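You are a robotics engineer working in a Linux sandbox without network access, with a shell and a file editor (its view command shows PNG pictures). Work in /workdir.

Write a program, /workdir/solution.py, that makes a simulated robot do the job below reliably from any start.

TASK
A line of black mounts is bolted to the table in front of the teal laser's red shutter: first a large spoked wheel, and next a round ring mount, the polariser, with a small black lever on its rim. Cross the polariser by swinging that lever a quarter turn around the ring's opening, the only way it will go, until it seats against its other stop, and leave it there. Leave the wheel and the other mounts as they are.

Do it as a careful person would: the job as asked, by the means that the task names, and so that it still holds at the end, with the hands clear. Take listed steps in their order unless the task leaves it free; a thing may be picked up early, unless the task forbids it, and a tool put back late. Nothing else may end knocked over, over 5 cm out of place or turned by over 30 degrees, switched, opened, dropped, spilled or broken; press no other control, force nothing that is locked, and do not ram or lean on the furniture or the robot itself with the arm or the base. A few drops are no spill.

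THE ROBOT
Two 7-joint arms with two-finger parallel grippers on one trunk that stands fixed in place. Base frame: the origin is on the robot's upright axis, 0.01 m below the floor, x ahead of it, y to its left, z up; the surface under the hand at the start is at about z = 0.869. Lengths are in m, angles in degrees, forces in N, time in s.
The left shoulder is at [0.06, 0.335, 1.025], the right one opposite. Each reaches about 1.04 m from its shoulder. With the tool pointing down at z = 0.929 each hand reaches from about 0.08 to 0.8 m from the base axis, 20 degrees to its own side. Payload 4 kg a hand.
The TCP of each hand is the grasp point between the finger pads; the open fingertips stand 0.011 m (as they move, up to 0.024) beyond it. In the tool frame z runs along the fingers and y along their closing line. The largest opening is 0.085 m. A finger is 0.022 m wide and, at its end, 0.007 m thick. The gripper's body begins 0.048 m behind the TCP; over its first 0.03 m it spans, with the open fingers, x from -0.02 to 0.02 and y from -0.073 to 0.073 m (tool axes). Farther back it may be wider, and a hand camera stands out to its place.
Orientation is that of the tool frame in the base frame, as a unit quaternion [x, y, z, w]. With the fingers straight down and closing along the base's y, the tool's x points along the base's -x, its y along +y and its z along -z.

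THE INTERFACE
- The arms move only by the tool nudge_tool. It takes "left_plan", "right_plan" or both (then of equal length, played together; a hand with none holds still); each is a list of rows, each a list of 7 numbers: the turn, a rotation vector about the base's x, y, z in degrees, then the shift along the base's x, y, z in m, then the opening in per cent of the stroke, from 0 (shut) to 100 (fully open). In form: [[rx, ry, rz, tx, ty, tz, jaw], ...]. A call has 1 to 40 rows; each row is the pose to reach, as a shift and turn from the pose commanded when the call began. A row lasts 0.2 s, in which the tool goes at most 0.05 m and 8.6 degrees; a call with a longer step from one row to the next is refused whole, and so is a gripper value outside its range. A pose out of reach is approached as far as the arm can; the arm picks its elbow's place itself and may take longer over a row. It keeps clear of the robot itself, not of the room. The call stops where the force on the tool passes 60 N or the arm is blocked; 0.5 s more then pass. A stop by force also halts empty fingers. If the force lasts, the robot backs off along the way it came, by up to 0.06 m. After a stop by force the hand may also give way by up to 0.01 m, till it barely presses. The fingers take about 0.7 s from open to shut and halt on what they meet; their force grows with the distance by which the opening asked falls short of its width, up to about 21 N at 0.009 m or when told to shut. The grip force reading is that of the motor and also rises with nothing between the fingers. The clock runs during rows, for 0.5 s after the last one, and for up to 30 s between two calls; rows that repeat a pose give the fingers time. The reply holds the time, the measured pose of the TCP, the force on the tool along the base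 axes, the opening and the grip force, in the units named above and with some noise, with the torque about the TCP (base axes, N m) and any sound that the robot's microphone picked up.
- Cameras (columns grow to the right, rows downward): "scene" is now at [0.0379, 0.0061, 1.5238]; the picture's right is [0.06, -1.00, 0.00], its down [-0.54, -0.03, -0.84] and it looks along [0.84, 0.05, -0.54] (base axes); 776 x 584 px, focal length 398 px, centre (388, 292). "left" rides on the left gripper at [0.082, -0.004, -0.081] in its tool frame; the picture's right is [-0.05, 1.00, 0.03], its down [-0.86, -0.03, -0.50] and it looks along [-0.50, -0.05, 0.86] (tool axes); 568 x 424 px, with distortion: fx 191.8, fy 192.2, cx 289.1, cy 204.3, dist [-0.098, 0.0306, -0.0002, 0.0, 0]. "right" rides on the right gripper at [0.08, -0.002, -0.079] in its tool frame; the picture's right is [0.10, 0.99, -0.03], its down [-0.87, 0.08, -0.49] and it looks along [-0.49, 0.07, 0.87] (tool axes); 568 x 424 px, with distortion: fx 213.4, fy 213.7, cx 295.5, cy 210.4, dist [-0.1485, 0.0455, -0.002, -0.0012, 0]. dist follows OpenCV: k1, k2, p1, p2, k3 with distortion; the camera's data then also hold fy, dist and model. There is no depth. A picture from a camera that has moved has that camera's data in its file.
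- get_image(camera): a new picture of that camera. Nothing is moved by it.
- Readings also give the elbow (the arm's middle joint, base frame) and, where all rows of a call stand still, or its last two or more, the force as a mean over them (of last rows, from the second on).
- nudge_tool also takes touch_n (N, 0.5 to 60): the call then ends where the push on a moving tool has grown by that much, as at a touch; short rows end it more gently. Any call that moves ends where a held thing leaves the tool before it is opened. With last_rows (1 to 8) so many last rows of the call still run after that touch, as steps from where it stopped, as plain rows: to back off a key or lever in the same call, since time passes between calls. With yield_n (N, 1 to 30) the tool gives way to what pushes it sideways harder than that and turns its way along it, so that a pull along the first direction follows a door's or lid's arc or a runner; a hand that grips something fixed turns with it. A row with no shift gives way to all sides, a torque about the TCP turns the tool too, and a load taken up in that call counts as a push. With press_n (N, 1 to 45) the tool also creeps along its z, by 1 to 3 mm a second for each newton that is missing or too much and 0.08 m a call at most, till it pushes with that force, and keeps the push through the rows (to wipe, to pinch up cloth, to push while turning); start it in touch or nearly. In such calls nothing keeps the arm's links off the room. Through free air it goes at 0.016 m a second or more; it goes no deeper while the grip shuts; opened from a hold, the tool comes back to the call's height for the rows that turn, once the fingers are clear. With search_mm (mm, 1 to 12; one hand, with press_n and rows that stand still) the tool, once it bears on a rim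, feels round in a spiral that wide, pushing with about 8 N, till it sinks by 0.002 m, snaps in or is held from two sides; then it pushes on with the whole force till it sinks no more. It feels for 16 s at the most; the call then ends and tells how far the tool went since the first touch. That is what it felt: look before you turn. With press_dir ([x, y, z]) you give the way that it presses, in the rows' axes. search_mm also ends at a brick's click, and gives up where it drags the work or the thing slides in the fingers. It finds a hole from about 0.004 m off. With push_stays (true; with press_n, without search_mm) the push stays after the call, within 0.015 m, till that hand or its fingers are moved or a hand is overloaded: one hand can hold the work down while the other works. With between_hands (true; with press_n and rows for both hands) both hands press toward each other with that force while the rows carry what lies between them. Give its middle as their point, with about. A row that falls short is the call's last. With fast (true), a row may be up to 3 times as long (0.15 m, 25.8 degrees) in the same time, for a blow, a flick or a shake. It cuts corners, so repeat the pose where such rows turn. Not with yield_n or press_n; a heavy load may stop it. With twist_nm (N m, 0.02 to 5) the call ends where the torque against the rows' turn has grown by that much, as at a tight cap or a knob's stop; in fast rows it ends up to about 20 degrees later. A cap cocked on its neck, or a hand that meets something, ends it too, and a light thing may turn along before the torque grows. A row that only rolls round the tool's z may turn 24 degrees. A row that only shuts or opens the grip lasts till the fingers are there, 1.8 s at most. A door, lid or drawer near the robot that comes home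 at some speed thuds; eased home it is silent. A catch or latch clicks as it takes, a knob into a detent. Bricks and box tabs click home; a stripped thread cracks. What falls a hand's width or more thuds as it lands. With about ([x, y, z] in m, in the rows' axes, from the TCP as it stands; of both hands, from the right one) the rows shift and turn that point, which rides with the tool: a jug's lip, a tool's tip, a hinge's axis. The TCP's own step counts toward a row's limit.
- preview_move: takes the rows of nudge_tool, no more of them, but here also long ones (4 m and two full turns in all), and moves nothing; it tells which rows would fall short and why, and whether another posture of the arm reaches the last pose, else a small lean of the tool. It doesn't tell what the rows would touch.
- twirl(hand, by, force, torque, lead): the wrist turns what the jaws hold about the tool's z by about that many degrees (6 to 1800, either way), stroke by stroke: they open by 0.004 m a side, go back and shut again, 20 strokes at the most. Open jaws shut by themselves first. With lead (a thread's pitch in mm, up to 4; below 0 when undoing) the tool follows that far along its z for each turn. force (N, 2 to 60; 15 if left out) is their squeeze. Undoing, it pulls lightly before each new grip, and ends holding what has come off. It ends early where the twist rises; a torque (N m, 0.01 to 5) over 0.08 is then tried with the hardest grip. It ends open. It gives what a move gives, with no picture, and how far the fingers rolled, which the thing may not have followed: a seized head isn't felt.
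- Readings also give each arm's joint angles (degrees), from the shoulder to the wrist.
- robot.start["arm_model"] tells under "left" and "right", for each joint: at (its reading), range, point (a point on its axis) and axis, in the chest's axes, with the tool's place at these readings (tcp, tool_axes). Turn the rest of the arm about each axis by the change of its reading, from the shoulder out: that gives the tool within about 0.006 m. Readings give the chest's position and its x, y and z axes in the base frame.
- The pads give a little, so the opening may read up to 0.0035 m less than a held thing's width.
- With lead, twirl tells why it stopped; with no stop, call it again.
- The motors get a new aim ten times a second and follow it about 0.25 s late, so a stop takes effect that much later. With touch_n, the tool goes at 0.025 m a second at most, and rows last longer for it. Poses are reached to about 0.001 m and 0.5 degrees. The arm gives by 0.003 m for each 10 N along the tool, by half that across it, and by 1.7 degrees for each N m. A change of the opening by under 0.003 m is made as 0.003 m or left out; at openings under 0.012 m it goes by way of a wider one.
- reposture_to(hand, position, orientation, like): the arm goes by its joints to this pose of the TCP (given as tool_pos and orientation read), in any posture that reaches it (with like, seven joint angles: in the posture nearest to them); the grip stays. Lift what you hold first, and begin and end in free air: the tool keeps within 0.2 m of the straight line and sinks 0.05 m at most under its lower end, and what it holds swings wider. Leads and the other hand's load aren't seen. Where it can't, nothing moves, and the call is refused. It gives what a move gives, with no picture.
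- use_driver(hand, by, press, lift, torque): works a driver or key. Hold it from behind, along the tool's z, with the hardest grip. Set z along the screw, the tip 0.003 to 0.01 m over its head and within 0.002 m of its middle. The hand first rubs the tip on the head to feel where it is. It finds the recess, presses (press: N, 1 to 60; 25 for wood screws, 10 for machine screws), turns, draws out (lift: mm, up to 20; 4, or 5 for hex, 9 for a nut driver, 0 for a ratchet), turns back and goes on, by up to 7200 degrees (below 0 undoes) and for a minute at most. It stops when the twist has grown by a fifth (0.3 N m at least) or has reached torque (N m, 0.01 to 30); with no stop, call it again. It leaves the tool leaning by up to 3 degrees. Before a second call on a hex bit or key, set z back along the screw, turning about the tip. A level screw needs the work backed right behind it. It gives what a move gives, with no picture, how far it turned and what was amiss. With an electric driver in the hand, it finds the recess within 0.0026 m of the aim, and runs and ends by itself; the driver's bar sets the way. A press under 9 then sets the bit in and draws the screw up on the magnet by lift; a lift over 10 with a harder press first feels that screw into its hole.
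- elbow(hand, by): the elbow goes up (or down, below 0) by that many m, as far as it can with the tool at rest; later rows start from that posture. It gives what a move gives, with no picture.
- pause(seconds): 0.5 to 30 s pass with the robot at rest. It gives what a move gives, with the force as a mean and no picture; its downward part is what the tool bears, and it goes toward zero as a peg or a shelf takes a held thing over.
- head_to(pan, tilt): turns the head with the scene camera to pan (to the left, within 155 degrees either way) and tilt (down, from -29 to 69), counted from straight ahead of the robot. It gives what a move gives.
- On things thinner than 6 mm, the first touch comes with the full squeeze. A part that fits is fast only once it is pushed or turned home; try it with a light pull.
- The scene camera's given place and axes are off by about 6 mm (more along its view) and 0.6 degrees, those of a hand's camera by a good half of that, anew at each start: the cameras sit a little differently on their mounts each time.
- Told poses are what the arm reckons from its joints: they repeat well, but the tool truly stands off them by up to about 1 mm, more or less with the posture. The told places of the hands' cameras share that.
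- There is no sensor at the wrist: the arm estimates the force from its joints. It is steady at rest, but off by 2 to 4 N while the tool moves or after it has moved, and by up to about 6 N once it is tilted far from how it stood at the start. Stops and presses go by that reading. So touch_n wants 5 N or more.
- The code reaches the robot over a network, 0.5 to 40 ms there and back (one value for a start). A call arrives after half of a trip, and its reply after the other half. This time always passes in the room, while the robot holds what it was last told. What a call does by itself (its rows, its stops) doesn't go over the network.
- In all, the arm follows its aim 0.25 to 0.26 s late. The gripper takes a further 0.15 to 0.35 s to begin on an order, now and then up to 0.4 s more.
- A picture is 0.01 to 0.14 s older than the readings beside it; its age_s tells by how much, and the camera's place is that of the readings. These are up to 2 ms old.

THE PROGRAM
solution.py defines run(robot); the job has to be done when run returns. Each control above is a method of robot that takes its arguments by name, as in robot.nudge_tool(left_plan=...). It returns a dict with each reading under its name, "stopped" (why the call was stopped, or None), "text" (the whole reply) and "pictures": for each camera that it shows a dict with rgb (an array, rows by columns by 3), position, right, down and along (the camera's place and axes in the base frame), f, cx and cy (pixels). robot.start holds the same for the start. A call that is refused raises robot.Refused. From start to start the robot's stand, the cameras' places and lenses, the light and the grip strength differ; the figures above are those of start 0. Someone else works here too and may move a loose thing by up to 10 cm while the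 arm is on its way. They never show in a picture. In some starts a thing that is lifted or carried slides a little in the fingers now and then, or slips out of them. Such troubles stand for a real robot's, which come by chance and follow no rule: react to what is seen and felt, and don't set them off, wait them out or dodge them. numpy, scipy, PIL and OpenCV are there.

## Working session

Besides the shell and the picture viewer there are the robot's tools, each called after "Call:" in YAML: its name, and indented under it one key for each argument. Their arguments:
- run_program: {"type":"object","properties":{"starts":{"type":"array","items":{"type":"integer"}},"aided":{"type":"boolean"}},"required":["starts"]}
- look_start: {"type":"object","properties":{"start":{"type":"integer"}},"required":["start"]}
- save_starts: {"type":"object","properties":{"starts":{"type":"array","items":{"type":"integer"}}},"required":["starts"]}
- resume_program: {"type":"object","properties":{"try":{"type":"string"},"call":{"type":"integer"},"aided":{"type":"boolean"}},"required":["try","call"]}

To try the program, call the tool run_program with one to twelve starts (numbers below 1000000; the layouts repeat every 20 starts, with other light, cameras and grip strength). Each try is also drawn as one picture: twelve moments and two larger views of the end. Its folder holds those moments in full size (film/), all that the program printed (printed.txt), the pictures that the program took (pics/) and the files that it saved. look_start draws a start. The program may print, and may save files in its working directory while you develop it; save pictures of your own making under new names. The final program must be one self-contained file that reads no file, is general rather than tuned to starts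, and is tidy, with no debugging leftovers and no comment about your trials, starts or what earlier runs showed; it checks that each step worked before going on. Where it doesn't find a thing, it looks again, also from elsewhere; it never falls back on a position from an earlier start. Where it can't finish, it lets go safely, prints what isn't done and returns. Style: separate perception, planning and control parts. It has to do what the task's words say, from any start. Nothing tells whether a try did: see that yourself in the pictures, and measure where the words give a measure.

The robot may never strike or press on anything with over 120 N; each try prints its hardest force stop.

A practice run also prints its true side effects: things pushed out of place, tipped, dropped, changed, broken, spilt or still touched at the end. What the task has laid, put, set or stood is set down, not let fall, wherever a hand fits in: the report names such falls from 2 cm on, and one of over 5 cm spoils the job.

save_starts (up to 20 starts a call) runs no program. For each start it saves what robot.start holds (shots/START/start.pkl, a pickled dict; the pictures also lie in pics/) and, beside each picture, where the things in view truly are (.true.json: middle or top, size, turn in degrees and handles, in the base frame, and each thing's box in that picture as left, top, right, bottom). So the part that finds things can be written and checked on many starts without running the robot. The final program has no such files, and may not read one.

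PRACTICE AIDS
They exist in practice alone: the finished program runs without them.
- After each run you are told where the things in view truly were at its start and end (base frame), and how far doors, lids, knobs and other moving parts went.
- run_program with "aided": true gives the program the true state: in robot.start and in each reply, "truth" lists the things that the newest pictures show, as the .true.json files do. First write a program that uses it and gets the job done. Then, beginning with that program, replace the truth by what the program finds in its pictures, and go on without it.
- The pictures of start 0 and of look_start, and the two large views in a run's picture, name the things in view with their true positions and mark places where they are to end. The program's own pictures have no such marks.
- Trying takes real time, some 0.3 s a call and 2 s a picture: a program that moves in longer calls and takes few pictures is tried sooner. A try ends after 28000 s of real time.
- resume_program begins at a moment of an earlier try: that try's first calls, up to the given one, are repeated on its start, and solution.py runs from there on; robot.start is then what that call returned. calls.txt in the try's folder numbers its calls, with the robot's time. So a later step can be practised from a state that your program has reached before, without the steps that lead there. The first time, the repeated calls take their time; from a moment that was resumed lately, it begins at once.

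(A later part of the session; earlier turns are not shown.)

Call:
run_program:
  starts: [0,9101,9103,9104,9106,9107,9110,9113,9115,9117,9119]

```text
start 0: the program ran to its end; ended at 100 s after 58 calls; force stops 0; side effects: none; picture: runs/026_start0/film.png
truly, at the start (base frame, m): polariser lever middle [0.88, -0.051, 0.973], turned to 0.0 degrees (shut 0.0, open 90.0); long steel post middle [0.616, 0.123, 0.919], turned -81.0 degrees; short steel post middle [0.663, 0.154, 0.907], turned -124.0 degrees; laser safety glasses middle [0.66, 0.31, 0.892], turned -59.0 degrees; blue glass filter middle [0.62, 0.005, 0.898], turned -144.0 degrees; red glass filter middle [0.647, 0.025, 0.898], turned -144.0 degrees; grey glass filter middle [0.674, 0.044, 0.898], turned -144.0 degrees; filter rack middle [0.652, 0.028, 0.881], turned -144.0 degrees; beam viewing card middle [0.543, -0.163, 0.869], turned -35.0 degrees
truly, at the end (base frame, m): polariser lever middle [0.871, -0.051, 0.964], turned to 90.0 degrees (shut 0.0, open 90.0); post holder thumbscrew middle [0.713, -0.124, 0.916], turned to 0.0 degrees (shut 0.0, open 360.0); flip beam block middle [0.949, -0.32, 0.946], turned to 90.0 degrees (shut 0.0, open 90.0); hex key middle [0.666, -0.271, 0.871], turned 5.0 degrees; red glass filter middle [0.647, 0.025, 0.898], turned -144.0 degrees; grey glass filter middle [0.674, 0.044, 0.898], turned -144.0 degrees; filter wheel middle [0.882, 0.121, 0.991], turned to 0.0 degrees (shut 0.0, open 270.0); blue glass filter middle [0.62, 0.005, 0.898], turned -144.0 degrees; filter rack middle [0.652, 0.028, 0.881], turned -144.0 degrees; beam viewing card middle [0.543, -0.163, 0.869], turned -35.0 degrees; lint-free wipe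 middle [1.033, -0.02, 0.869], its own corners [[0.934, 0.018, 0.869], [0.934, 0.018, 0.87], [1.125, 0.033, 0.87], [1.125, 0.033, 0.869]], 52% lying open; long steel post middle [0.616, 0.123, 0.919], turned -81.0 degrees; laser safety glasses middle [0.66, 0.31, 0.892], turned -59.0 degrees; short steel post middle [0.663, 0.154, 0.907], turned -124.0 degrees; power meter middle [0.686, -0.467, 0.909], turned -90.0 degrees; sensor lead middle [0.842, -0.497, 0.898]
truly, parts that move: polariser lever turns from 0 (shut) to 90 (open) degrees: 0 at the start, 0 to 90 on the way, 90 at the end; post holder thumbscrew turns from 0 (shut) to 360 (open) degrees: 0 at the start, 0 to 0 on the way, 0 at the end; meter on key slides from 0 (shut) to 1 (open) mm: -0 at the start, -0 to -0 on the way, -0 at the end; meter zero key slides from 0 (shut) to 1 (open) mm: -0 at the start, -0 to -0 on the way, -0 at the end; flip beam block turns from 0 (shut) to 90 (open) degrees: 90 at the start, 90 to 90 on the way, 90 at the end; filter wheel turns from 0 (shut) to 270 (open) degrees: 0 at the start, 0 to 0 on the way, 0 at the end; beam shutter turns from 0 (shut) to 70 (open) degrees: -0 at the start, -0 to -0 on the way, -0 at the end
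The polariser is crossed: its lever is on the stop, seen at 92 degrees.

start 9101: the program ran to its end; ended at 129 s after 77 calls; force stops 1, the hardest at 62 N; side effects: none; picture: runs/026_start9101/film.png
truly, at the start (base frame, m): polariser lever middle [0.905, 0.01, 0.942], turned to 0.0 degrees (shut 0.0, open 90.0); beam viewing card middle [0.605, -0.15, 0.84], turned -96.0 degrees; post holder thumbscrew middle [0.743, -0.068, 0.887], turned to 0.0 degrees (shut 0.0, open 360.0); hex key middle [0.702, -0.265, 0.842], turned -17.0 degrees; grey glass filter middle [0.629, 0.111, 0.869], turned -39.0 degrees; red glass filter middle [0.654, 0.091, 0.869], turned -39.0 degrees; blue glass filter middle [0.68, 0.07, 0.869], turned -39.0 degrees; filter rack middle [0.65, 0.094, 0.852], turned -39.0 degrees; long steel post middle [0.607, 0.256, 0.889], turned -49.0 degrees
truly, at the end (base frame, m): polariser lever middle [0.896, 0.01, 0.933], turned to 90.0 degrees (shut 0.0, open 90.0); post holder thumbscrew middle [0.743, -0.068, 0.887], turned to 0.0 degrees (shut 0.0, open 360.0); flip beam block middle [0.982, -0.252, 0.916], turned to 90.0 degrees (shut 0.0, open 90.0); blue glass filter middle [0.68, 0.07, 0.869], turned -39.0 degrees; filter wheel middle [0.901, 0.178, 0.96], turned to 0.0 degrees (shut 0.0, open 270.0); red glass filter middle [0.654, 0.091, 0.869], turned -39.0 degrees; hex key middle [0.702, -0.265, 0.842], turned -17.0 degrees; beam viewing card middle [0.605, -0.15, 0.84], turned -96.0 degrees; filter rack middle [0.65, 0.094, 0.852], turned -39.0 degrees; grey glass filter middle [0.629, 0.111, 0.869], turned -39.0 degrees; short steel post middle [0.717, 0.185, 0.877], turned -109.0 degrees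; lint-free wipe middle [1.054, 0.045, 0.84], its own corners [[0.956, 0.08, 0.84], [0.956, 0.079, 0.841], [1.142, 0.101, 0.841], [1.142, 0.101, 0.84]], 52% lying open; power meter middle [0.729, -0.406, 0.879], turned -88.0 degrees; screw dish middle [1.112, -0.19, 0.859], turned -140.0 degrees; sensor lead middle [0.88, -0.43, 0.869]; beam shutter middle [0.918, 0.303, 0.952], turned to -0.0 degrees (shut 0.0, open 70.0)
truly, parts that move: polariser lever turns from 0 (shut) to 90 (open) degrees: 0 at the start, 0 to 90 on the way, 90 at the end; post holder thumbscrew turns from 0 (shut) to 360 (open) degrees: 0 at the start, 0 to 0 on the way, 0 at the end; meter on key slides from 0 (shut) to 1 (open) mm: -0 at the start, -0 to -0 on the way, -0 at the end; meter zero key slides from 0 (shut) to 1 (open) mm: -0 at the start, -0 to -0 on the way, -0 at the end; flip beam block turns from 0 (shut) to 90 (open) degrees: 90 at the start, 90 to 90 on the way, 90 at the end; filter wheel turns from 0 (shut) to 270 (open) degrees: 0 at the start, 0 to 0 on the way, 0 at the end; beam shutter turns from 0 (shut) to 70 (open) degrees: -0 at the start, -0 to -0 on the way, -0 at the end; laser power knob turns from 0 (shut) to 270 (open) degrees: 135 at the start, 135 to 135 on the way, 135 at the end
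Letting go to look again: stopped in row 4 (right hand): the force on the tool passed its limit at 62 N (the readings are from after the stop); the commanded pose is now the measured one.
The polariser is crossed: its lever is on the stop, seen at 91 degrees.

start 9103: the program ran to its end; ended at 92 s after 53 calls; force stops 0; side effects: none; picture: runs/026_start9103/film.png
truly, at the start (base frame, m): polariser lever middle [0.861, -0.019, 0.932], turned to 0.0 degrees (shut 0.0, open 90.0); long steel post middle [0.606, 0.232, 0.88], turned -119.0 degrees; short steel post middle [0.637, 0.171, 0.868], turned -37.0 degrees; laser safety glasses middle [0.65, 0.34, 0.854], turned -40.0 degrees; red glass filter middle [0.633, 0.005, 0.86], turned -124.0 degrees; grey glass filter middle [0.651, 0.031, 0.86], turned -124.0 degrees; blue glass filter middle [0.615, -0.022, 0.86], turned -124.0 degrees; filter rack middle [0.636, 0.009, 0.843], turned -124.0 degrees; beam viewing card middle [0.525, -0.143, 0.832], turned -79.0 degrees; post holder thumbscrew middle [0.698, -0.088, 0.877], turned to 0.0 degrees (shut 0.0, open 360.0)
truly, at the end (base frame, m): polariser lever middle [0.852, -0.019, 0.923], turned to 90.0 degrees (shut 0.0, open 90.0); post holder thumbscrew middle [0.698, -0.088, 0.877], turned to 0.0 degrees (shut 0.0, open 360.0); hex key middle [0.719, -0.232, 0.834], turned 37.0 degrees; blue glass filter middle [0.615, -0.022, 0.86], turned -124.0 degrees; red glass filter middle [0.633, 0.005, 0.86], turned -124.0 degrees; grey glass filter middle [0.651, 0.031, 0.86], turned -124.0 degrees; flip beam block middle [0.924, -0.28, 0.906], turned to 90.0 degrees (shut 0.0, open 90.0); filter rack middle [0.636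, 0.009, 0.843], turned -124.0 degrees; filter wheel middle [0.864, 0.146, 0.949], turned to 0.0 degrees (shut 0.0, open 270.0); beam viewing card middle [0.525, -0.143, 0.832], turned -79.0 degrees; lint-free wipe middle [1.009, 0.008, 0.832], its own corners [[0.914, 0.047, 0.832], [0.914, 0.046, 0.832], [1.098, 0.058, 0.832], [1.098, 0.059, 0.832]], 52% lying open; short steel post middle [0.637, 0.171, 0.868], turned -37.0 degrees; power meter middle [0.667, -0.419, 0.87], turned -91.0 degrees; laser safety glasses middle [0.65, 0.34, 0.854], turned -40.0 degrees; long steel post middle [0.606, 0.232, 0.88], turned -119.0 degrees; sensor lead middle [0.808, -0.455, 0.861]
truly, parts that move: polariser lever turns from 0 (shut) to 90 (open) degrees: 0 at the start, 0 to 90 on the way, 90 at the end; post holder thumbscrew turns from 0 (shut) to 360 (open) degrees: 0 at the start, 0 to 0 on the way, 0 at the end; meter on key slides from 0 (shut) to 1 (open) mm: -0 at the start, -0 to -0 on the way, -0 at the end; meter zero key slides from 0 (shut) to 1 (open) mm: -0 at the start, -0 to -0 on the way, -0 at the end; flip beam block turns from 0 (shut) to 90 (open) degrees: 90 at the start, 90 to 90 on the way, 90 at the end; filter wheel turns from 0 (shut) to 270 (open) degrees: 0 at the start, 0 to 0 on the way, 0 at the end; beam shutter turns from 0 (shut) to 70 (open) degrees: -0 at the start, -0 to -0 on the way, -0 at the end; laser power knob turns from 0 (shut) to 270 (open) degrees: 135 at the start, 135 to 135 on the way, 135 at the end
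The polariser is crossed: its lever is on the stop, seen at 92 degrees.

start 9104: the program ran to its end; ended at 89 s after 52 calls; force stops 0; side effects: none; picture: runs/026_start9104/film.png
truly, at the start (base frame, m): polariser lever middle [0.84, -0.076, 0.964], turned to 0.0 degrees (shut 0.0, open 90.0); long steel post middle [0.573, 0.096, 0.909], turned -126.0 degrees; laser safety glasses middle [0.575, 0.266, 0.883], turned -95.0 degrees; short steel post middle [0.671, 0.097, 0.897], turned -77.0 degrees; grey glass filter middle [0.591, -0.064, 0.889], turned -93.0 degrees; red glass filter middle [0.589, -0.098, 0.889], turned -93.0 degrees; filter rack middle [0.589, -0.092, 0.871], turned -93.0 degrees; blue glass filter middle [0.588, -0.131, 0.889], turned -93.0 degrees; filter wheel middle [0.826, 0.097, 0.982], turned to 0.0 degrees (shut 0.0, open 270.0); post holder thumbscrew middle [0.678, -0.164, 0.907], turned to 0.0 degrees (shut 0.0, open 360.0); laser power knob middle [0.755, 0.306, 0.912], turned to 135.0 degrees (shut 0.0, open 270.0); beam shutter middle [0.836, 0.225, 0.974], turned to -0.0 degrees (shut 0.0, open 70.0); beam viewing card middle [0.587, -0.309, 0.859], turned -89.0 degrees
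truly, at the end (base frame, m): polariser lever middle [0.831, -0.076, 0.955], turned to 90.0 degrees (shut 0.0, open 90.0); post holder thumbscrew middle [0.678, -0.164, 0.907], turned to 0.0 degrees (shut 0.0, open 360.0); blue glass filter middle [0.588, -0.131, 0.889], turned -93.0 degrees; red glass filter middle [0.589, -0.098, 0.889], turned -93.0 degrees; grey glass filter middle [0.591, -0.064, 0.889], turned -93.0 degrees; flip beam block middle [0.933, -0.34, 0.937], turned to 90.0 degrees (shut 0.0, open 90.0); filter rack middle [0.589, -0.092, 0.871], turned -93.0 degrees; hex key middle [0.73, -0.344, 0.861], turned -37.0 degrees; filter wheel middle [0.826, 0.097, 0.982], turned to 0.0 degrees (shut 0.0, open 270.0); beam viewing card middle [0.587, -0.309, 0.859], turned -89.0 degrees; laser safety glasses middle [0.575, 0.266, 0.883], turned -95.0 degrees; short steel post middle [0.671, 0.097, 0.897], turned -77.0 degrees; lint-free wipe middle [0.991, -0.031, 0.859], its own corners [[0.888, -0.001, 0.859], [0.888, -0.002, 0.86], [1.078, 0.03, 0.86], [1.078, 0.031, 0.859]], 52% lying open; long steel post middle [0.573, 0.096, 0.909], turned -126.0 degrees; power meter middle [0.681, -0.512, 0.9], turned -85.0 degrees; screw dish middle [1.05, -0.311, 0.879], turned -78.0 degrees
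truly, parts that move: polariser lever turns from 0 (shut) to 90 (open) degrees: 0 at the start, 0 to 90 on the way, 90 at the end; filter wheel turns from 0 (shut) to 270 (open) degrees: 0 at the start, 0 to 0 on the way, 0 at the end; post holder thumbscrew turns from 0 (shut) to 360 (open) degrees: 0 at the start, 0 to 0 on the way, 0 at the end; laser power knob turns from 0 (shut) to 270 (open) degrees: 135 at the start, 135 to 135 on the way, 135 at the end; beam shutter turns from 0 (shut) to 70 (open) degrees: -0 at the start, -0 to -0 on the way, -0 at the end; laser switch turns from 0 (shut) to 90 (open) degrees: 0 at the start, 0 to 0 on the way, 0 at the end; flip beam block turns from 0 (shut) to 90 (open) degrees: 90 at the start, 90 to 90 on the way, 90 at the end; meter on key slides from 0 (shut) to 1 (open) mm: -0 at the start, -0 to -0 on the way, -0 at the end
The polariser is crossed: its lever is on the stop, seen at 92 degrees.

start 9106: the program ran to its end; ended at 87 s after 52 calls; force stops 0; side effects: none; picture: runs/026_start9106/film.png
truly, at the start (base frame, m): polariser lever middle [0.905, 0.091, 0.982], turned to 0.0 degrees (shut 0.0, open 90.0); beam viewing card middle [0.57, -0.086, 0.876], turned -131.0 degrees; grey glass filter middle [0.632, 0.187, 0.906], turned -42.0 degrees; hex key middle [0.685, -0.089, 0.878], turned -52.0 degrees; red glass filter middle [0.657, 0.165, 0.906], turned -42.0 degrees; long steel post middle [0.652, 0.312, 0.927], turned -40.0 degrees; filter rack middle [0.653, 0.168, 0.888], turned -42.0 degrees; meter on key middle [0.619, -0.353, 0.929], slid to -0.0 (shut 0.0, open 0.001)
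truly, at the end (base frame, m): polariser lever middle [0.896, 0.092, 0.973], turned to 90.0 degrees (shut 0.0, open 90.0); post holder thumbscrew middle [0.729, 0.032, 0.924], turned to 0.0 degrees (shut 0.0, open 360.0); blue glass filter middle [0.682, 0.142, 0.906], turned -42.0 degrees; hex key middle [0.685, -0.089, 0.878], turned -52.0 degrees; red glass filter middle [0.657, 0.165, 0.906], turned -42.0 degrees; filter wheel middle [0.922, 0.264, 1.0], turned to 0.0 degrees (shut 0.0, open 270.0); filter rack middle [0.653, 0.168, 0.888], turned -42.0 degrees; grey glass filter middle [0.632, 0.187, 0.906], turned -42.0 degrees; beam viewing card middle [0.57, -0.086, 0.876], turned -131.0 degrees; lint-free wipe middle [1.062, 0.109, 0.876], its own corners [[0.966, 0.156, 0.876], [0.966, 0.156, 0.877], [1.16, 0.154, 0.877], [1.16, 0.154, 0.876]], 52% lying open; long steel post middle [0.652, 0.312, 0.927], turned -40.0 degrees; power meter middle [0.672, -0.312, 0.917], turned -96.0 degrees; short steel post middle [0.735, 0.339, 0.915], turned -72.0 degrees; sensor lead middle [0.822, -0.358, 0.906]; beam shutter middle [0.955, 0.389, 0.992], turned to -0.0 degrees (shut 0.0, open 70.0); laser safety glasses middle [0.71, 0.478, 0.9], turned -106.0 degrees
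truly, parts that move: polariser lever turns from 0 (shut) to 90 (open) degrees: 0 at the start, 0 to 90 on the way, 90 at the end; meter on key slides from 0 (shut) to 1 (open) mm: -0 at the start, -0 to -0 on the way, -0 at the end; meter zero key slides from 0 (shut) to 1 (open) mm: -0 at the start, -0 to -0 on the way, -0 at the end; post holder thumbscrew turns from 0 (shut) to 360 (open) degrees: 0 at the start, 0 to 0 on the way, 0 at the end; flip beam block turns from 0 (shut) to 90 (open) degrees: 90 at the start, 90 to 90 on the way, 90 at the end; filter wheel turns from 0 (shut) to 270 (open) degrees: 0 at the start, 0 to 0 on the way, 0 at the end; beam shutter turns from 0 (shut) to 70 (open) degrees: -0 at the start, -0 to -0 on the way, -0 at the end; laser power knob turns from 0 (shut) to 270 (open) degrees: 135 at the start, 135 to 135 on the way, 135 at the end
The polariser is crossed: its lever is on the stop, seen at 92 degrees.

start 9107: the program ran to its end; ended at 92 s after 54 calls; force stops 0; side effects: none; picture: runs/026_start9107/film.png
truly, at the start (base frame, m): polariser lever middle [0.844, -0.039, 0.982], turned to 0.0 degrees (shut 0.0, open 90.0); beam viewing card middle [0.508, -0.158, 0.877], turned -137.0 degrees; hex key middle [0.622, -0.227, 0.879], turned -15.0 degrees; post holder thumbscrew middle [0.668, -0.096, 0.924], turned to 0.0 degrees (shut 0.0, open 360.0); long steel post middle [0.599, 0.187, 0.927], turned -65.0 degrees; blue glass filter middle [0.629, -0.035, 0.906], turned -133.0 degrees; red glass filter middle [0.652, -0.01, 0.906], turned -133.0 degrees; meter on key middle [0.555, -0.479, 0.929], slid to -0.0 (shut 0.0, open 0.001); power meter middle [0.608, -0.439, 0.917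], turned -96.0 degrees; short steel post middle [0.641, 0.198, 0.915], turned -53.0 degrees; filter rack middle [0.656, -0.006, 0.889], turned -133.0 degrees; meter zero key middle [0.555, -0.479, 0.898], slid to -0.0 (shut 0.0, open 0.001); grey glass filter middle [0.675, 0.014, 0.906], turned -133.0 degrees; cap screw middle [0.497, -0.505, 0.88], turned -110.0 degrees; cap screw middle [0.492, -0.537, 0.88], turned 11.0 degrees
truly, at the end (base frame, m): polariser lever middle [0.835, -0.038, 0.973], turned to 90.0 degrees (shut 0.0, open 90.0); post holder thumbscrew middle [0.668, -0.096, 0.924], turned to 0.0 degrees (shut 0.0, open 360.0); blue glass filter middle [0.629, -0.035, 0.906], turned -133.0 degrees; red glass filter middle [0.652, -0.01, 0.906], turned -133.0 degrees; grey glass filter middle [0.675, 0.014, 0.906], turned -133.0 degrees; filter rack middle [0.656, -0.006, 0.889], turned -133.0 degrees; hex key middle [0.622, -0.227, 0.879], turned -15.0 degrees; flip beam block middle [0.887, -0.316, 0.954], turned to 90.0 degrees (shut 0.0, open 90.0); filter wheel middle [0.862, 0.134, 1.0], turned to 0.0 degrees (shut 0.0, open 270.0); beam viewing card middle [0.508, -0.158, 0.877], turned -137.0 degrees; lint-free wipe middle [1.001, -0.022, 0.877], its own corners [[0.905, 0.026, 0.877], [0.905, 0.025, 0.877], [1.098, 0.022, 0.877], [1.098, 0.022, 0.877]], 52% lying open; laser safety glasses middle [0.645, 0.37, 0.9], turned -140.0 degrees; long steel post middle [0.599, 0.187, 0.927], turned -65.0 degrees; power meter middle [0.608, -0.439, 0.917], turned -96.0 degrees; short steel post middle [0.641, 0.198, 0.915], turned -53.0 degrees; sensor lead middle [0.752, -0.489, 0.907]
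truly, parts that move: polariser lever turns from 0 (shut) to 90 (open) degrees: 0 at the start, 0 to 90 on the way, 90 at the end; post holder thumbscrew turns from 0 (shut) to 360 (open) degrees: 0 at the start, 0 to 0 on the way, 0 at the end; meter on key slides from 0 (shut) to 1 (open) mm: -0 at the start, -0 to -0 on the way, -0 at the end; meter zero key slides from 0 (shut) to 1 (open) mm: -0 at the start, -0 to -0 on the way, -0 at the end; flip beam block turns from 0 (shut) to 90 (open) degrees: 90 at the start, 90 to 90 on the way, 90 at the end; filter wheel turns from 0 (shut) to 270 (open) degrees: 0 at the start, 0 to 0 on the way, 0 at the end; beam shutter turns from 0 (shut) to 70 (open) degrees: -0 at the start, -0 to -0 on the way, -0 at the end; laser power knob turns from 0 (shut) to 270 (open) degrees: 135 at the start, 135 to 135 on the way, 135 at the end
The polariser is crossed: its lever is on the stop, seen at 92 degrees.

start 9110: the program ran to its end; ended at 91 s after 52 calls; force stops 0; side effects: none; picture: runs/026_start9110/film.png
truly, at the start (base frame, m): polariser lever middle [0.888, 0.075, 0.943], turned to 0.0 degrees (shut 0.0, open 90.0); long steel post middle [0.628, 0.199, 0.89], turned -52.0 degrees; beam viewing card middle [0.637, -0.16, 0.841], turned -111.0 degrees
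truly, at the end (base frame, m): polariser lever middle [0.879, 0.074, 0.935], turned to 90.0 degrees (shut 0.0, open 90.0); post holder thumbscrew middle [0.732, -0.014, 0.888], turned to 0.0 degrees (shut 0.0, open 360.0); blue glass filter middle [0.771, 0.069, 0.87], turned -42.0 degrees; red glass filter middle [0.747, 0.091, 0.87], turned -42.0 degrees; grey glass filter middle [0.722, 0.113, 0.87], turned -42.0 degrees; filter rack middle [0.743, 0.095, 0.853], turned -42.0 degrees; flip beam block middle [0.983, -0.181, 0.917], turned to 90.0 degrees (shut 0.0, open 90.0); hex key middle [0.71, -0.166, 0.843], turned 0.0 degrees; filter wheel middle [0.871, 0.242, 0.961], turned to 0.0 degrees (shut 0.0, open 270.0); beam viewing card middle [0.637, -0.16, 0.841], turned -111.0 degrees; short steel post middle [0.706, 0.195, 0.878], turned -40.0 degrees; long steel post middle [0.628, 0.199, 0.89], turned -52.0 degrees; lint-free wipe middle [1.034, 0.12, 0.841], its own corners [[0.933, 0.147, 0.841], [0.933, 0.147, 0.842], [1.117, 0.182, 0.842], [1.117, 0.182, 0.841]], 52% lying open; power meter middle [0.741, -0.352, 0.881], turned -84.0 degrees; laser safety glasses middle [0.632, 0.417, 0.864], turned -69.0 degrees; sensor lead middle [0.887, -0.371, 0.871]
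truly, parts that move: polariser lever turns from 0 (shut) to 90 (open) degrees: 0 at the start, 0 to 90 on the way, 90 at the end; meter on key slides from 0 (shut) to 1 (open) mm: -0 at the start, -0 to -0 on the way, -0 at the end; meter zero key slides from 0 (shut) to 1 (open) mm: -0 at the start, -0 to -0 on the way, -0 at the end; post holder thumbscrew turns from 0 (shut) to 360 (open) degrees: 0 at the start, 0 to 0 on the way, 0 at the end; flip beam block turns from 0 (shut) to 90 (open) degrees: 90 at the start, 90 to 90 on the way, 90 at the end; filter wheel turns from 0 (shut) to 270 (open) degrees: 0 at the start, 0 to 0 on the way, 0 at the end; beam shutter turns from 0 (shut) to 70 (open) degrees: -0 at the start, -0 to -0 on the way, -0 at the end; laser power knob turns from 0 (shut) to 270 (open) degrees: 135 at the start, 135 to 135 on the way, 135 at the end
The polariser is crossed: its lever is on the stop, seen at 91 degrees.

start 9113: the program ran to its end; ended at 90 s after 52 calls; force stops 0; side effects: none; picture: runs/026_start9113/film.png
truly, at the start (base frame, m): polariser lever middle [0.915, -0.18, 1.051], turned to 0.0 degrees (shut 0.0, open 90.0); long steel post middle [0.635, 0.108, 0.991], turned -67.0 degrees; blue glass filter middle [0.607, -0.12, 0.969], turned -121.0 degrees; red glass filter middle [0.625, -0.089, 0.969], turned -121.0 degrees; laser safety glasses middle [0.682, 0.236, 0.963], turned -79.0 degrees; filter rack middle [0.629, -0.084, 0.95], turned -121.0 degrees; grey glass filter middle [0.644, -0.058, 0.969], turned -121.0 degrees; beam viewing card middle [0.638, -0.305, 0.937], turned -76.0 degrees
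truly, at the end (base frame, m): polariser lever middle [0.905, -0.179, 1.041], turned to 90.0 degrees (shut 0.0, open 90.0); post holder thumbscrew middle [0.727, -0.248, 0.989], turned to 0.0 degrees (shut 0.0, open 360.0); beam viewing card middle [0.638, -0.305, 0.937], turned -76.0 degrees; flip beam block middle [0.971, -0.479, 1.021], turned to 90.0 degrees (shut 0.0, open 90.0); filter wheel middle [0.93, 0.007, 1.07], turned to 0.0 degrees (shut 0.0, open 270.0); blue glass filter middle [0.607, -0.12, 0.969], turned -121.0 degrees; hex key middle [0.752, -0.465, 0.939], turned -29.0 degrees; red glass filter middle [0.625, -0.089, 0.969], turned -121.0 degrees; short steel post middle [0.718, -0.01, 0.978], turned -69.0 degrees; grey glass filter middle [0.644, -0.058, 0.969], turned -121.0 degrees; filter rack middle [0.629, -0.084, 0.95], turned -121.0 degrees; lint-free wipe middle [1.084, -0.158, 0.937], its own corners [[0.979, -0.109, 0.937], [0.979, -0.109, 0.938], [1.188, -0.107, 0.937], [1.188, -0.106, 0.937]], 52% lying open; screw dish middle [1.104, -0.456, 0.958], turned -113.0 degrees; power meter middle [0.672, -0.621, 0.981], turned -94.0 degrees; laser safety glasses middle [0.682, 0.236, 0.963], turned -79.0 degrees
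truly, parts that move: polariser lever turns from 0 (shut) to 90 (open) degrees: 0 at the start, 0 to 90 on the way, 90 at the end; post holder thumbscrew turns from 0 (shut) to 360 (open) degrees: 0 at the start, 0 to 0 on the way, 0 at the end; filter wheel turns from 0 (shut) to 270 (open) degrees: 0 at the start, 0 to 0 on the way, 0 at the end; flip beam block turns from 0 (shut) to 90 (open) degrees: 90 at the start, 90 to 90 on the way, 90 at the end; beam shutter turns from 0 (shut) to 70 (open) degrees: -0 at the start, -0 to -0 on the way, -0 at the end; laser power knob turns from 0 (shut) to 270 (open) degrees: 135 at the start, 135 to 135 on the way, 135 at the end
The polariser is crossed: its lever is on the stop, seen at 92 degrees.

start 9115: the program ran to its end; ended at 91 s after 53 calls; force stops 0; side effects: none; picture: runs/026_start9115/film.png
truly, at the start (base frame, m): polariser lever middle [0.881, 0.035, 1.046], turned to 0.0 degrees (shut 0.0, open 90.0); short steel post middle [0.567, 0.184, 0.974], turned -88.0 degrees; beam viewing card middle [0.536, -0.183, 0.934], turned -85.0 degrees; long steel post middle [0.603, 0.286, 0.987], turned -73.0 degrees; laser safety glasses middle [0.604, 0.407, 0.959], turned -86.0 degrees; grey glass filter middle [0.695, 0.083, 0.965], turned -69.0 degrees; post holder thumbscrew middle [0.709, -0.061, 0.985], turned to 0.0 degrees (shut 0.0, open 360.0); hex key middle [0.652, -0.297, 0.936], turned 8.0 degrees
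truly, at the end (base frame, m): polariser lever middle [0.871, 0.034, 1.036], turned to 90.0 degrees (shut 0.0, open 90.0); post holder thumbscrew middle [0.709, -0.061, 0.985], turned to 0.0 degrees (shut 0.0, open 360.0); blue glass filter middle [0.721, 0.016, 0.965], turned -69.0 degrees; red glass filter middle [0.708, 0.05, 0.965], turned -69.0 degrees; grey glass filter middle [0.695, 0.083, 0.965], turned -69.0 degrees; filter rack middle [0.706, 0.055, 0.947], turned -69.0 degrees; flip beam block middle [0.982, -0.247, 1.017], turned to 90.0 degrees (shut 0.0, open 90.0); laser safety glasses middle [0.604, 0.407, 0.959], turned -86.0 degrees; filter wheel middle [0.865, 0.219, 1.065], turned to 0.0 degrees (shut 0.0, open 270.0); long steel post middle [0.603, 0.286, 0.987], turned -73.0 degrees; hex key middle [0.652, -0.297, 0.936], turned 8.0 degrees; beam viewing card middle [0.536, -0.183, 0.934], turned -85.0 degrees; lint-free wipe middle [1.042, 0.083, 0.934], its own corners [[0.932, 0.115, 0.933], [0.932, 0.114, 0.934], [1.135, 0.15, 0.934], [1.135, 0.15, 0.933]], 52% lying open; short steel post middle [0.567, 0.184, 0.974], turned -88.0 degrees; screw dish middle [1.088, -0.169, 0.955], turned -60.0 degrees; power meter middle [0.714, -0.432, 0.977], turned -85.0 degrees
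truly, parts that move: polariser lever turns from 0 (shut) to 90 (open) degrees: 0 at the start, 0 to 90 on the way, 90 at the end; post holder thumbscrew turns from 0 (shut) to 360 (open) degrees: 0 at the start, 0 to 0 on the way, 0 at the end; meter on key slides from 0 (shut) to 2 (open) mm: -0 at the start, -0 to -0 on the way, -0 at the end; meter zero key slides from 0 (shut) to 2 (open) mm: -0 at the start, -0 to -0 on the way, -0 at the end; flip beam block turns from 0 (shut) to 90 (open) degrees: 90 at the start, 90 to 90 on the way, 90 at the end; filter wheel turns from 0 (shut) to 270 (open) degrees: 0 at the start, 0 to 0 on the way, 0 at the end; beam shutter turns from 0 (shut) to 70 (open) degrees: -0 at the start, -0 to -0 on the way, -0 at the end
The polariser is crossed: its lever is on the stop, seen at 92 degrees.

start 9117: the program ran to its end; ended at 90 s after 53 calls; force stops 0; side effects: none; picture: runs/026_start9117/film.png
truly, at the start (base frame, m): polariser lever middle [0.865, 0.073, 0.976], turned to 0.0 degrees (shut 0.0, open 90.0); long steel post middle [0.59, 0.205, 0.921], turned -87.0 degrees; beam viewing card middle [0.561, -0.131, 0.871], turned -123.0 degrees; short steel post middle [0.612, 0.286, 0.909], turned -101.0 degrees; laser safety glasses middle [0.606, 0.436, 0.895], turned -69.0 degrees; post holder thumbscrew middle [0.701, -0.014, 0.919], turned to 0.0 degrees (shut 0.0, open 360.0); grey glass filter middle [0.668, 0.121, 0.9], turned -36.0 degrees; meter on key middle [0.654, -0.412, 0.923], slid to -0.0 (shut 0.0, open 0.001); power meter middle [0.699, -0.364, 0.912], turned -86.0 degrees; hex key middle [0.727, -0.209, 0.873], turned -11.0 degrees; red glass filter middle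 [0.696, 0.101, 0.9], turned -36.0 degrees; filter rack middle [0.691, 0.104, 0.883], turned -36.0 degrees; meter zero key middle [0.654, -0.412, 0.892], slid to -0.0 (shut 0.0, open 0.001); cap screw middle [0.604, -0.445, 0.874], turned -97.0 degrees; blue glass filter middle [0.723, 0.081, 0.9], turned -36.0 degrees
truly, at the end (base frame, m): polariser lever middle [0.856, 0.072, 0.967], turned to 90.0 degrees (shut 0.0, open 90.0); post holder thumbscrew middle [0.701, -0.014, 0.919], turned to 0.0 degrees (shut 0.0, open 360.0); blue glass filter middle [0.723, 0.081, 0.9], turned -36.0 degrees; red glass filter middle [0.696, 0.101, 0.9], turned -36.0 degrees; grey glass filter middle [0.668, 0.121, 0.9], turned -36.0 degrees; filter rack middle [0.691, 0.104, 0.883], turned -36.0 degrees; flip beam block middle [0.955, -0.194, 0.949], turned to 90.0 degrees (shut 0.0, open 90.0); filter wheel middle [0.853, 0.246, 0.994], turned to 0.0 degrees (shut 0.0, open 270.0); hex key middle [0.727, -0.209, 0.873], turned -11.0 degrees; laser safety glasses middle [0.606, 0.436, 0.895], turned -69.0 degrees; beam viewing card middle [0.561, -0.131, 0.871], turned -123.0 degrees; long steel post middle [0.59, 0.205, 0.921], turned -87.0 degrees; short steel post middle [0.612, 0.286, 0.909], turned -101.0 degrees; lint-free wipe middle [1.017, 0.115, 0.871], its own corners [[0.914, 0.147, 0.871], [0.914, 0.147, 0.871], [1.106, 0.176, 0.871], [1.106, 0.176, 0.871]], 52% lying open; screw dish middle [1.059, -0.155, 0.891], turned -129.0 degrees; power meter middle [0.699, -0.364, 0.912], turned -86.0 degrees
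truly, parts that move: polariser lever turns from 0 (shut) to 90 (open) degrees: 0 at the start, 0 to 90 on the way, 90 at the end; post holder thumbscrew turns from 0 (shut) to 360 (open) degrees: 0 at the start, 0 to 0 on the way, 0 at the end; meter on key slides from 0 (shut) to 1 (open) mm: -0 at the start, -0 to -0 on the way, -0 at the end; meter zero key slides from 0 (shut) to 1 (open) mm: -0 at the start, -0 to -0 on the way, -0 at the end; flip beam block turns from 0 (shut) to 90 (open) degrees: 90 at the start, 90 to 90 on the way, 90 at the end; filter wheel turns from 0 (shut) to 270 (open) degrees: 0 at the start, 0 to 0 on the way, 0 at the end; beam shutter turns from 0 (shut) to 70 (open) degrees: -0 at the start, -0 to -0 on the way, -0 at the end
The polariser is crossed: its lever is on the stop, seen at 92 degrees.

start 9119: the program ran to its end; ended at 91 s after 53 calls; force stops 0; side effects: none; picture: runs/026_start9119/film.png
truly, at the start (base frame, m): polariser lever middle [0.873, 0.074, 0.988], turned to 0.0 degrees (shut 0.0, open 90.0); beam viewing card middle [0.66, -0.11, 0.882], turned -129.0 degrees; short steel post middle [0.574, 0.227, 0.921], turned -32.0 degrees; post holder thumbscrew middle [0.709, -0.016, 0.93], turned to 0.0 degrees (shut 0.0, open 360.0); long steel post middle [0.627, 0.251, 0.933], turned -86.0 degrees; meter on key middle [0.669, -0.418, 0.935], slid to -0.0 (shut 0.0, open 0.001); hex key middle [0.751, -0.16, 0.884], turned -67.0 degrees; power meter middle [0.714, -0.368, 0.923], turned -85.0 degrees; meter zero key middle [0.669, -0.418, 0.904], slid to -0.0 (shut 0.0, open 0.001); cap screw middle [0.601, -0.464, 0.886], turned -75.0 degrees; laser safety glasses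 middle [0.591, 0.417, 0.906], turned -30.0 degrees; blue glass filter middle [0.689, 0.099, 0.912], turned -82.0 degrees; grey glass filter middle [0.68, 0.166, 0.912], turned -82.0 degrees; red glass filter middle [0.684, 0.133, 0.912], turned -82.0 degrees
truly, at the end (base frame, m): polariser lever middle [0.864, 0.074, 0.979], turned to 90.0 degrees (shut 0.0, open 90.0); post holder thumbscrew middle [0.709, -0.016, 0.93], turned to 0.0 degrees (shut 0.0, open 360.0); blue glass filter middle [0.689, 0.099, 0.912], turned -82.0 degrees; hex key middle [0.751, -0.16, 0.884], turned -67.0 degrees; beam viewing card middle [0.66, -0.11, 0.882], turned -129.0 degrees; red glass filter middle [0.684, 0.133, 0.912], turned -82.0 degrees; flip beam block middle [0.968, -0.193, 0.961], turned to 90.0 degrees (shut 0.0, open 90.0); filter rack middle [0.684, 0.138, 0.894], turned -82.0 degrees; grey glass filter middle [0.68, 0.166, 0.912], turned -82.0 degrees; filter wheel middle [0.858, 0.249, 1.006], turned to 0.0 degrees (shut 0.0, open 270.0); laser safety glasses middle [0.591, 0.417, 0.906], turned -30.0 degrees; lint-free wipe middle [1.025, 0.12, 0.882], its own corners [[0.921, 0.149, 0.882], [0.921, 0.149, 0.883], [1.113, 0.182, 0.883], [1.113, 0.183, 0.882]], 52% lying open; long steel post middle [0.627, 0.251, 0.933], turned -86.0 degrees; short steel post middle [0.574, 0.227, 0.921], turned -32.0 degrees; power meter middle [0.714, -0.368, 0.923], turned -85.0 degrees; sensor lead middle [0.866, -0.39, 0.913]
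truly, parts that move: polariser lever turns from 0 (shut) to 90 (open) degrees: 0 at the start, 0 to 90 on the way, 90 at the end; post holder thumbscrew turns from 0 (shut) to 360 (open) degrees: 0 at the start, 0 to 0 on the way, 0 at the end; meter on key slides from 0 (shut) to 1 (open) mm: -0 at the start, -0 to -0 on the way, -0 at the end; meter zero key slides from 0 (shut) to 1 (open) mm: -0 at the start, -0 to -0 on the way, -0 at the end; flip beam block turns from 0 (shut) to 90 (open) degrees: 90 at the start, 90 to 90 on the way, 90 at the end; filter wheel turns from 0 (shut) to 270 (open) degrees: 0 at the start, 0 to 0 on the way, 0 at the end; beam shutter turns from 0 (shut) to 70 (open) degrees: -0 at the start, -0 to -0 on the way, -0 at the end; laser power knob turns from 0 (shut) to 270 (open) degrees: 135 at the start, 135 to 135 on the way, 135 at the end
The polariser is crossed: its lever is on the stop, seen at 91 degrees.
```

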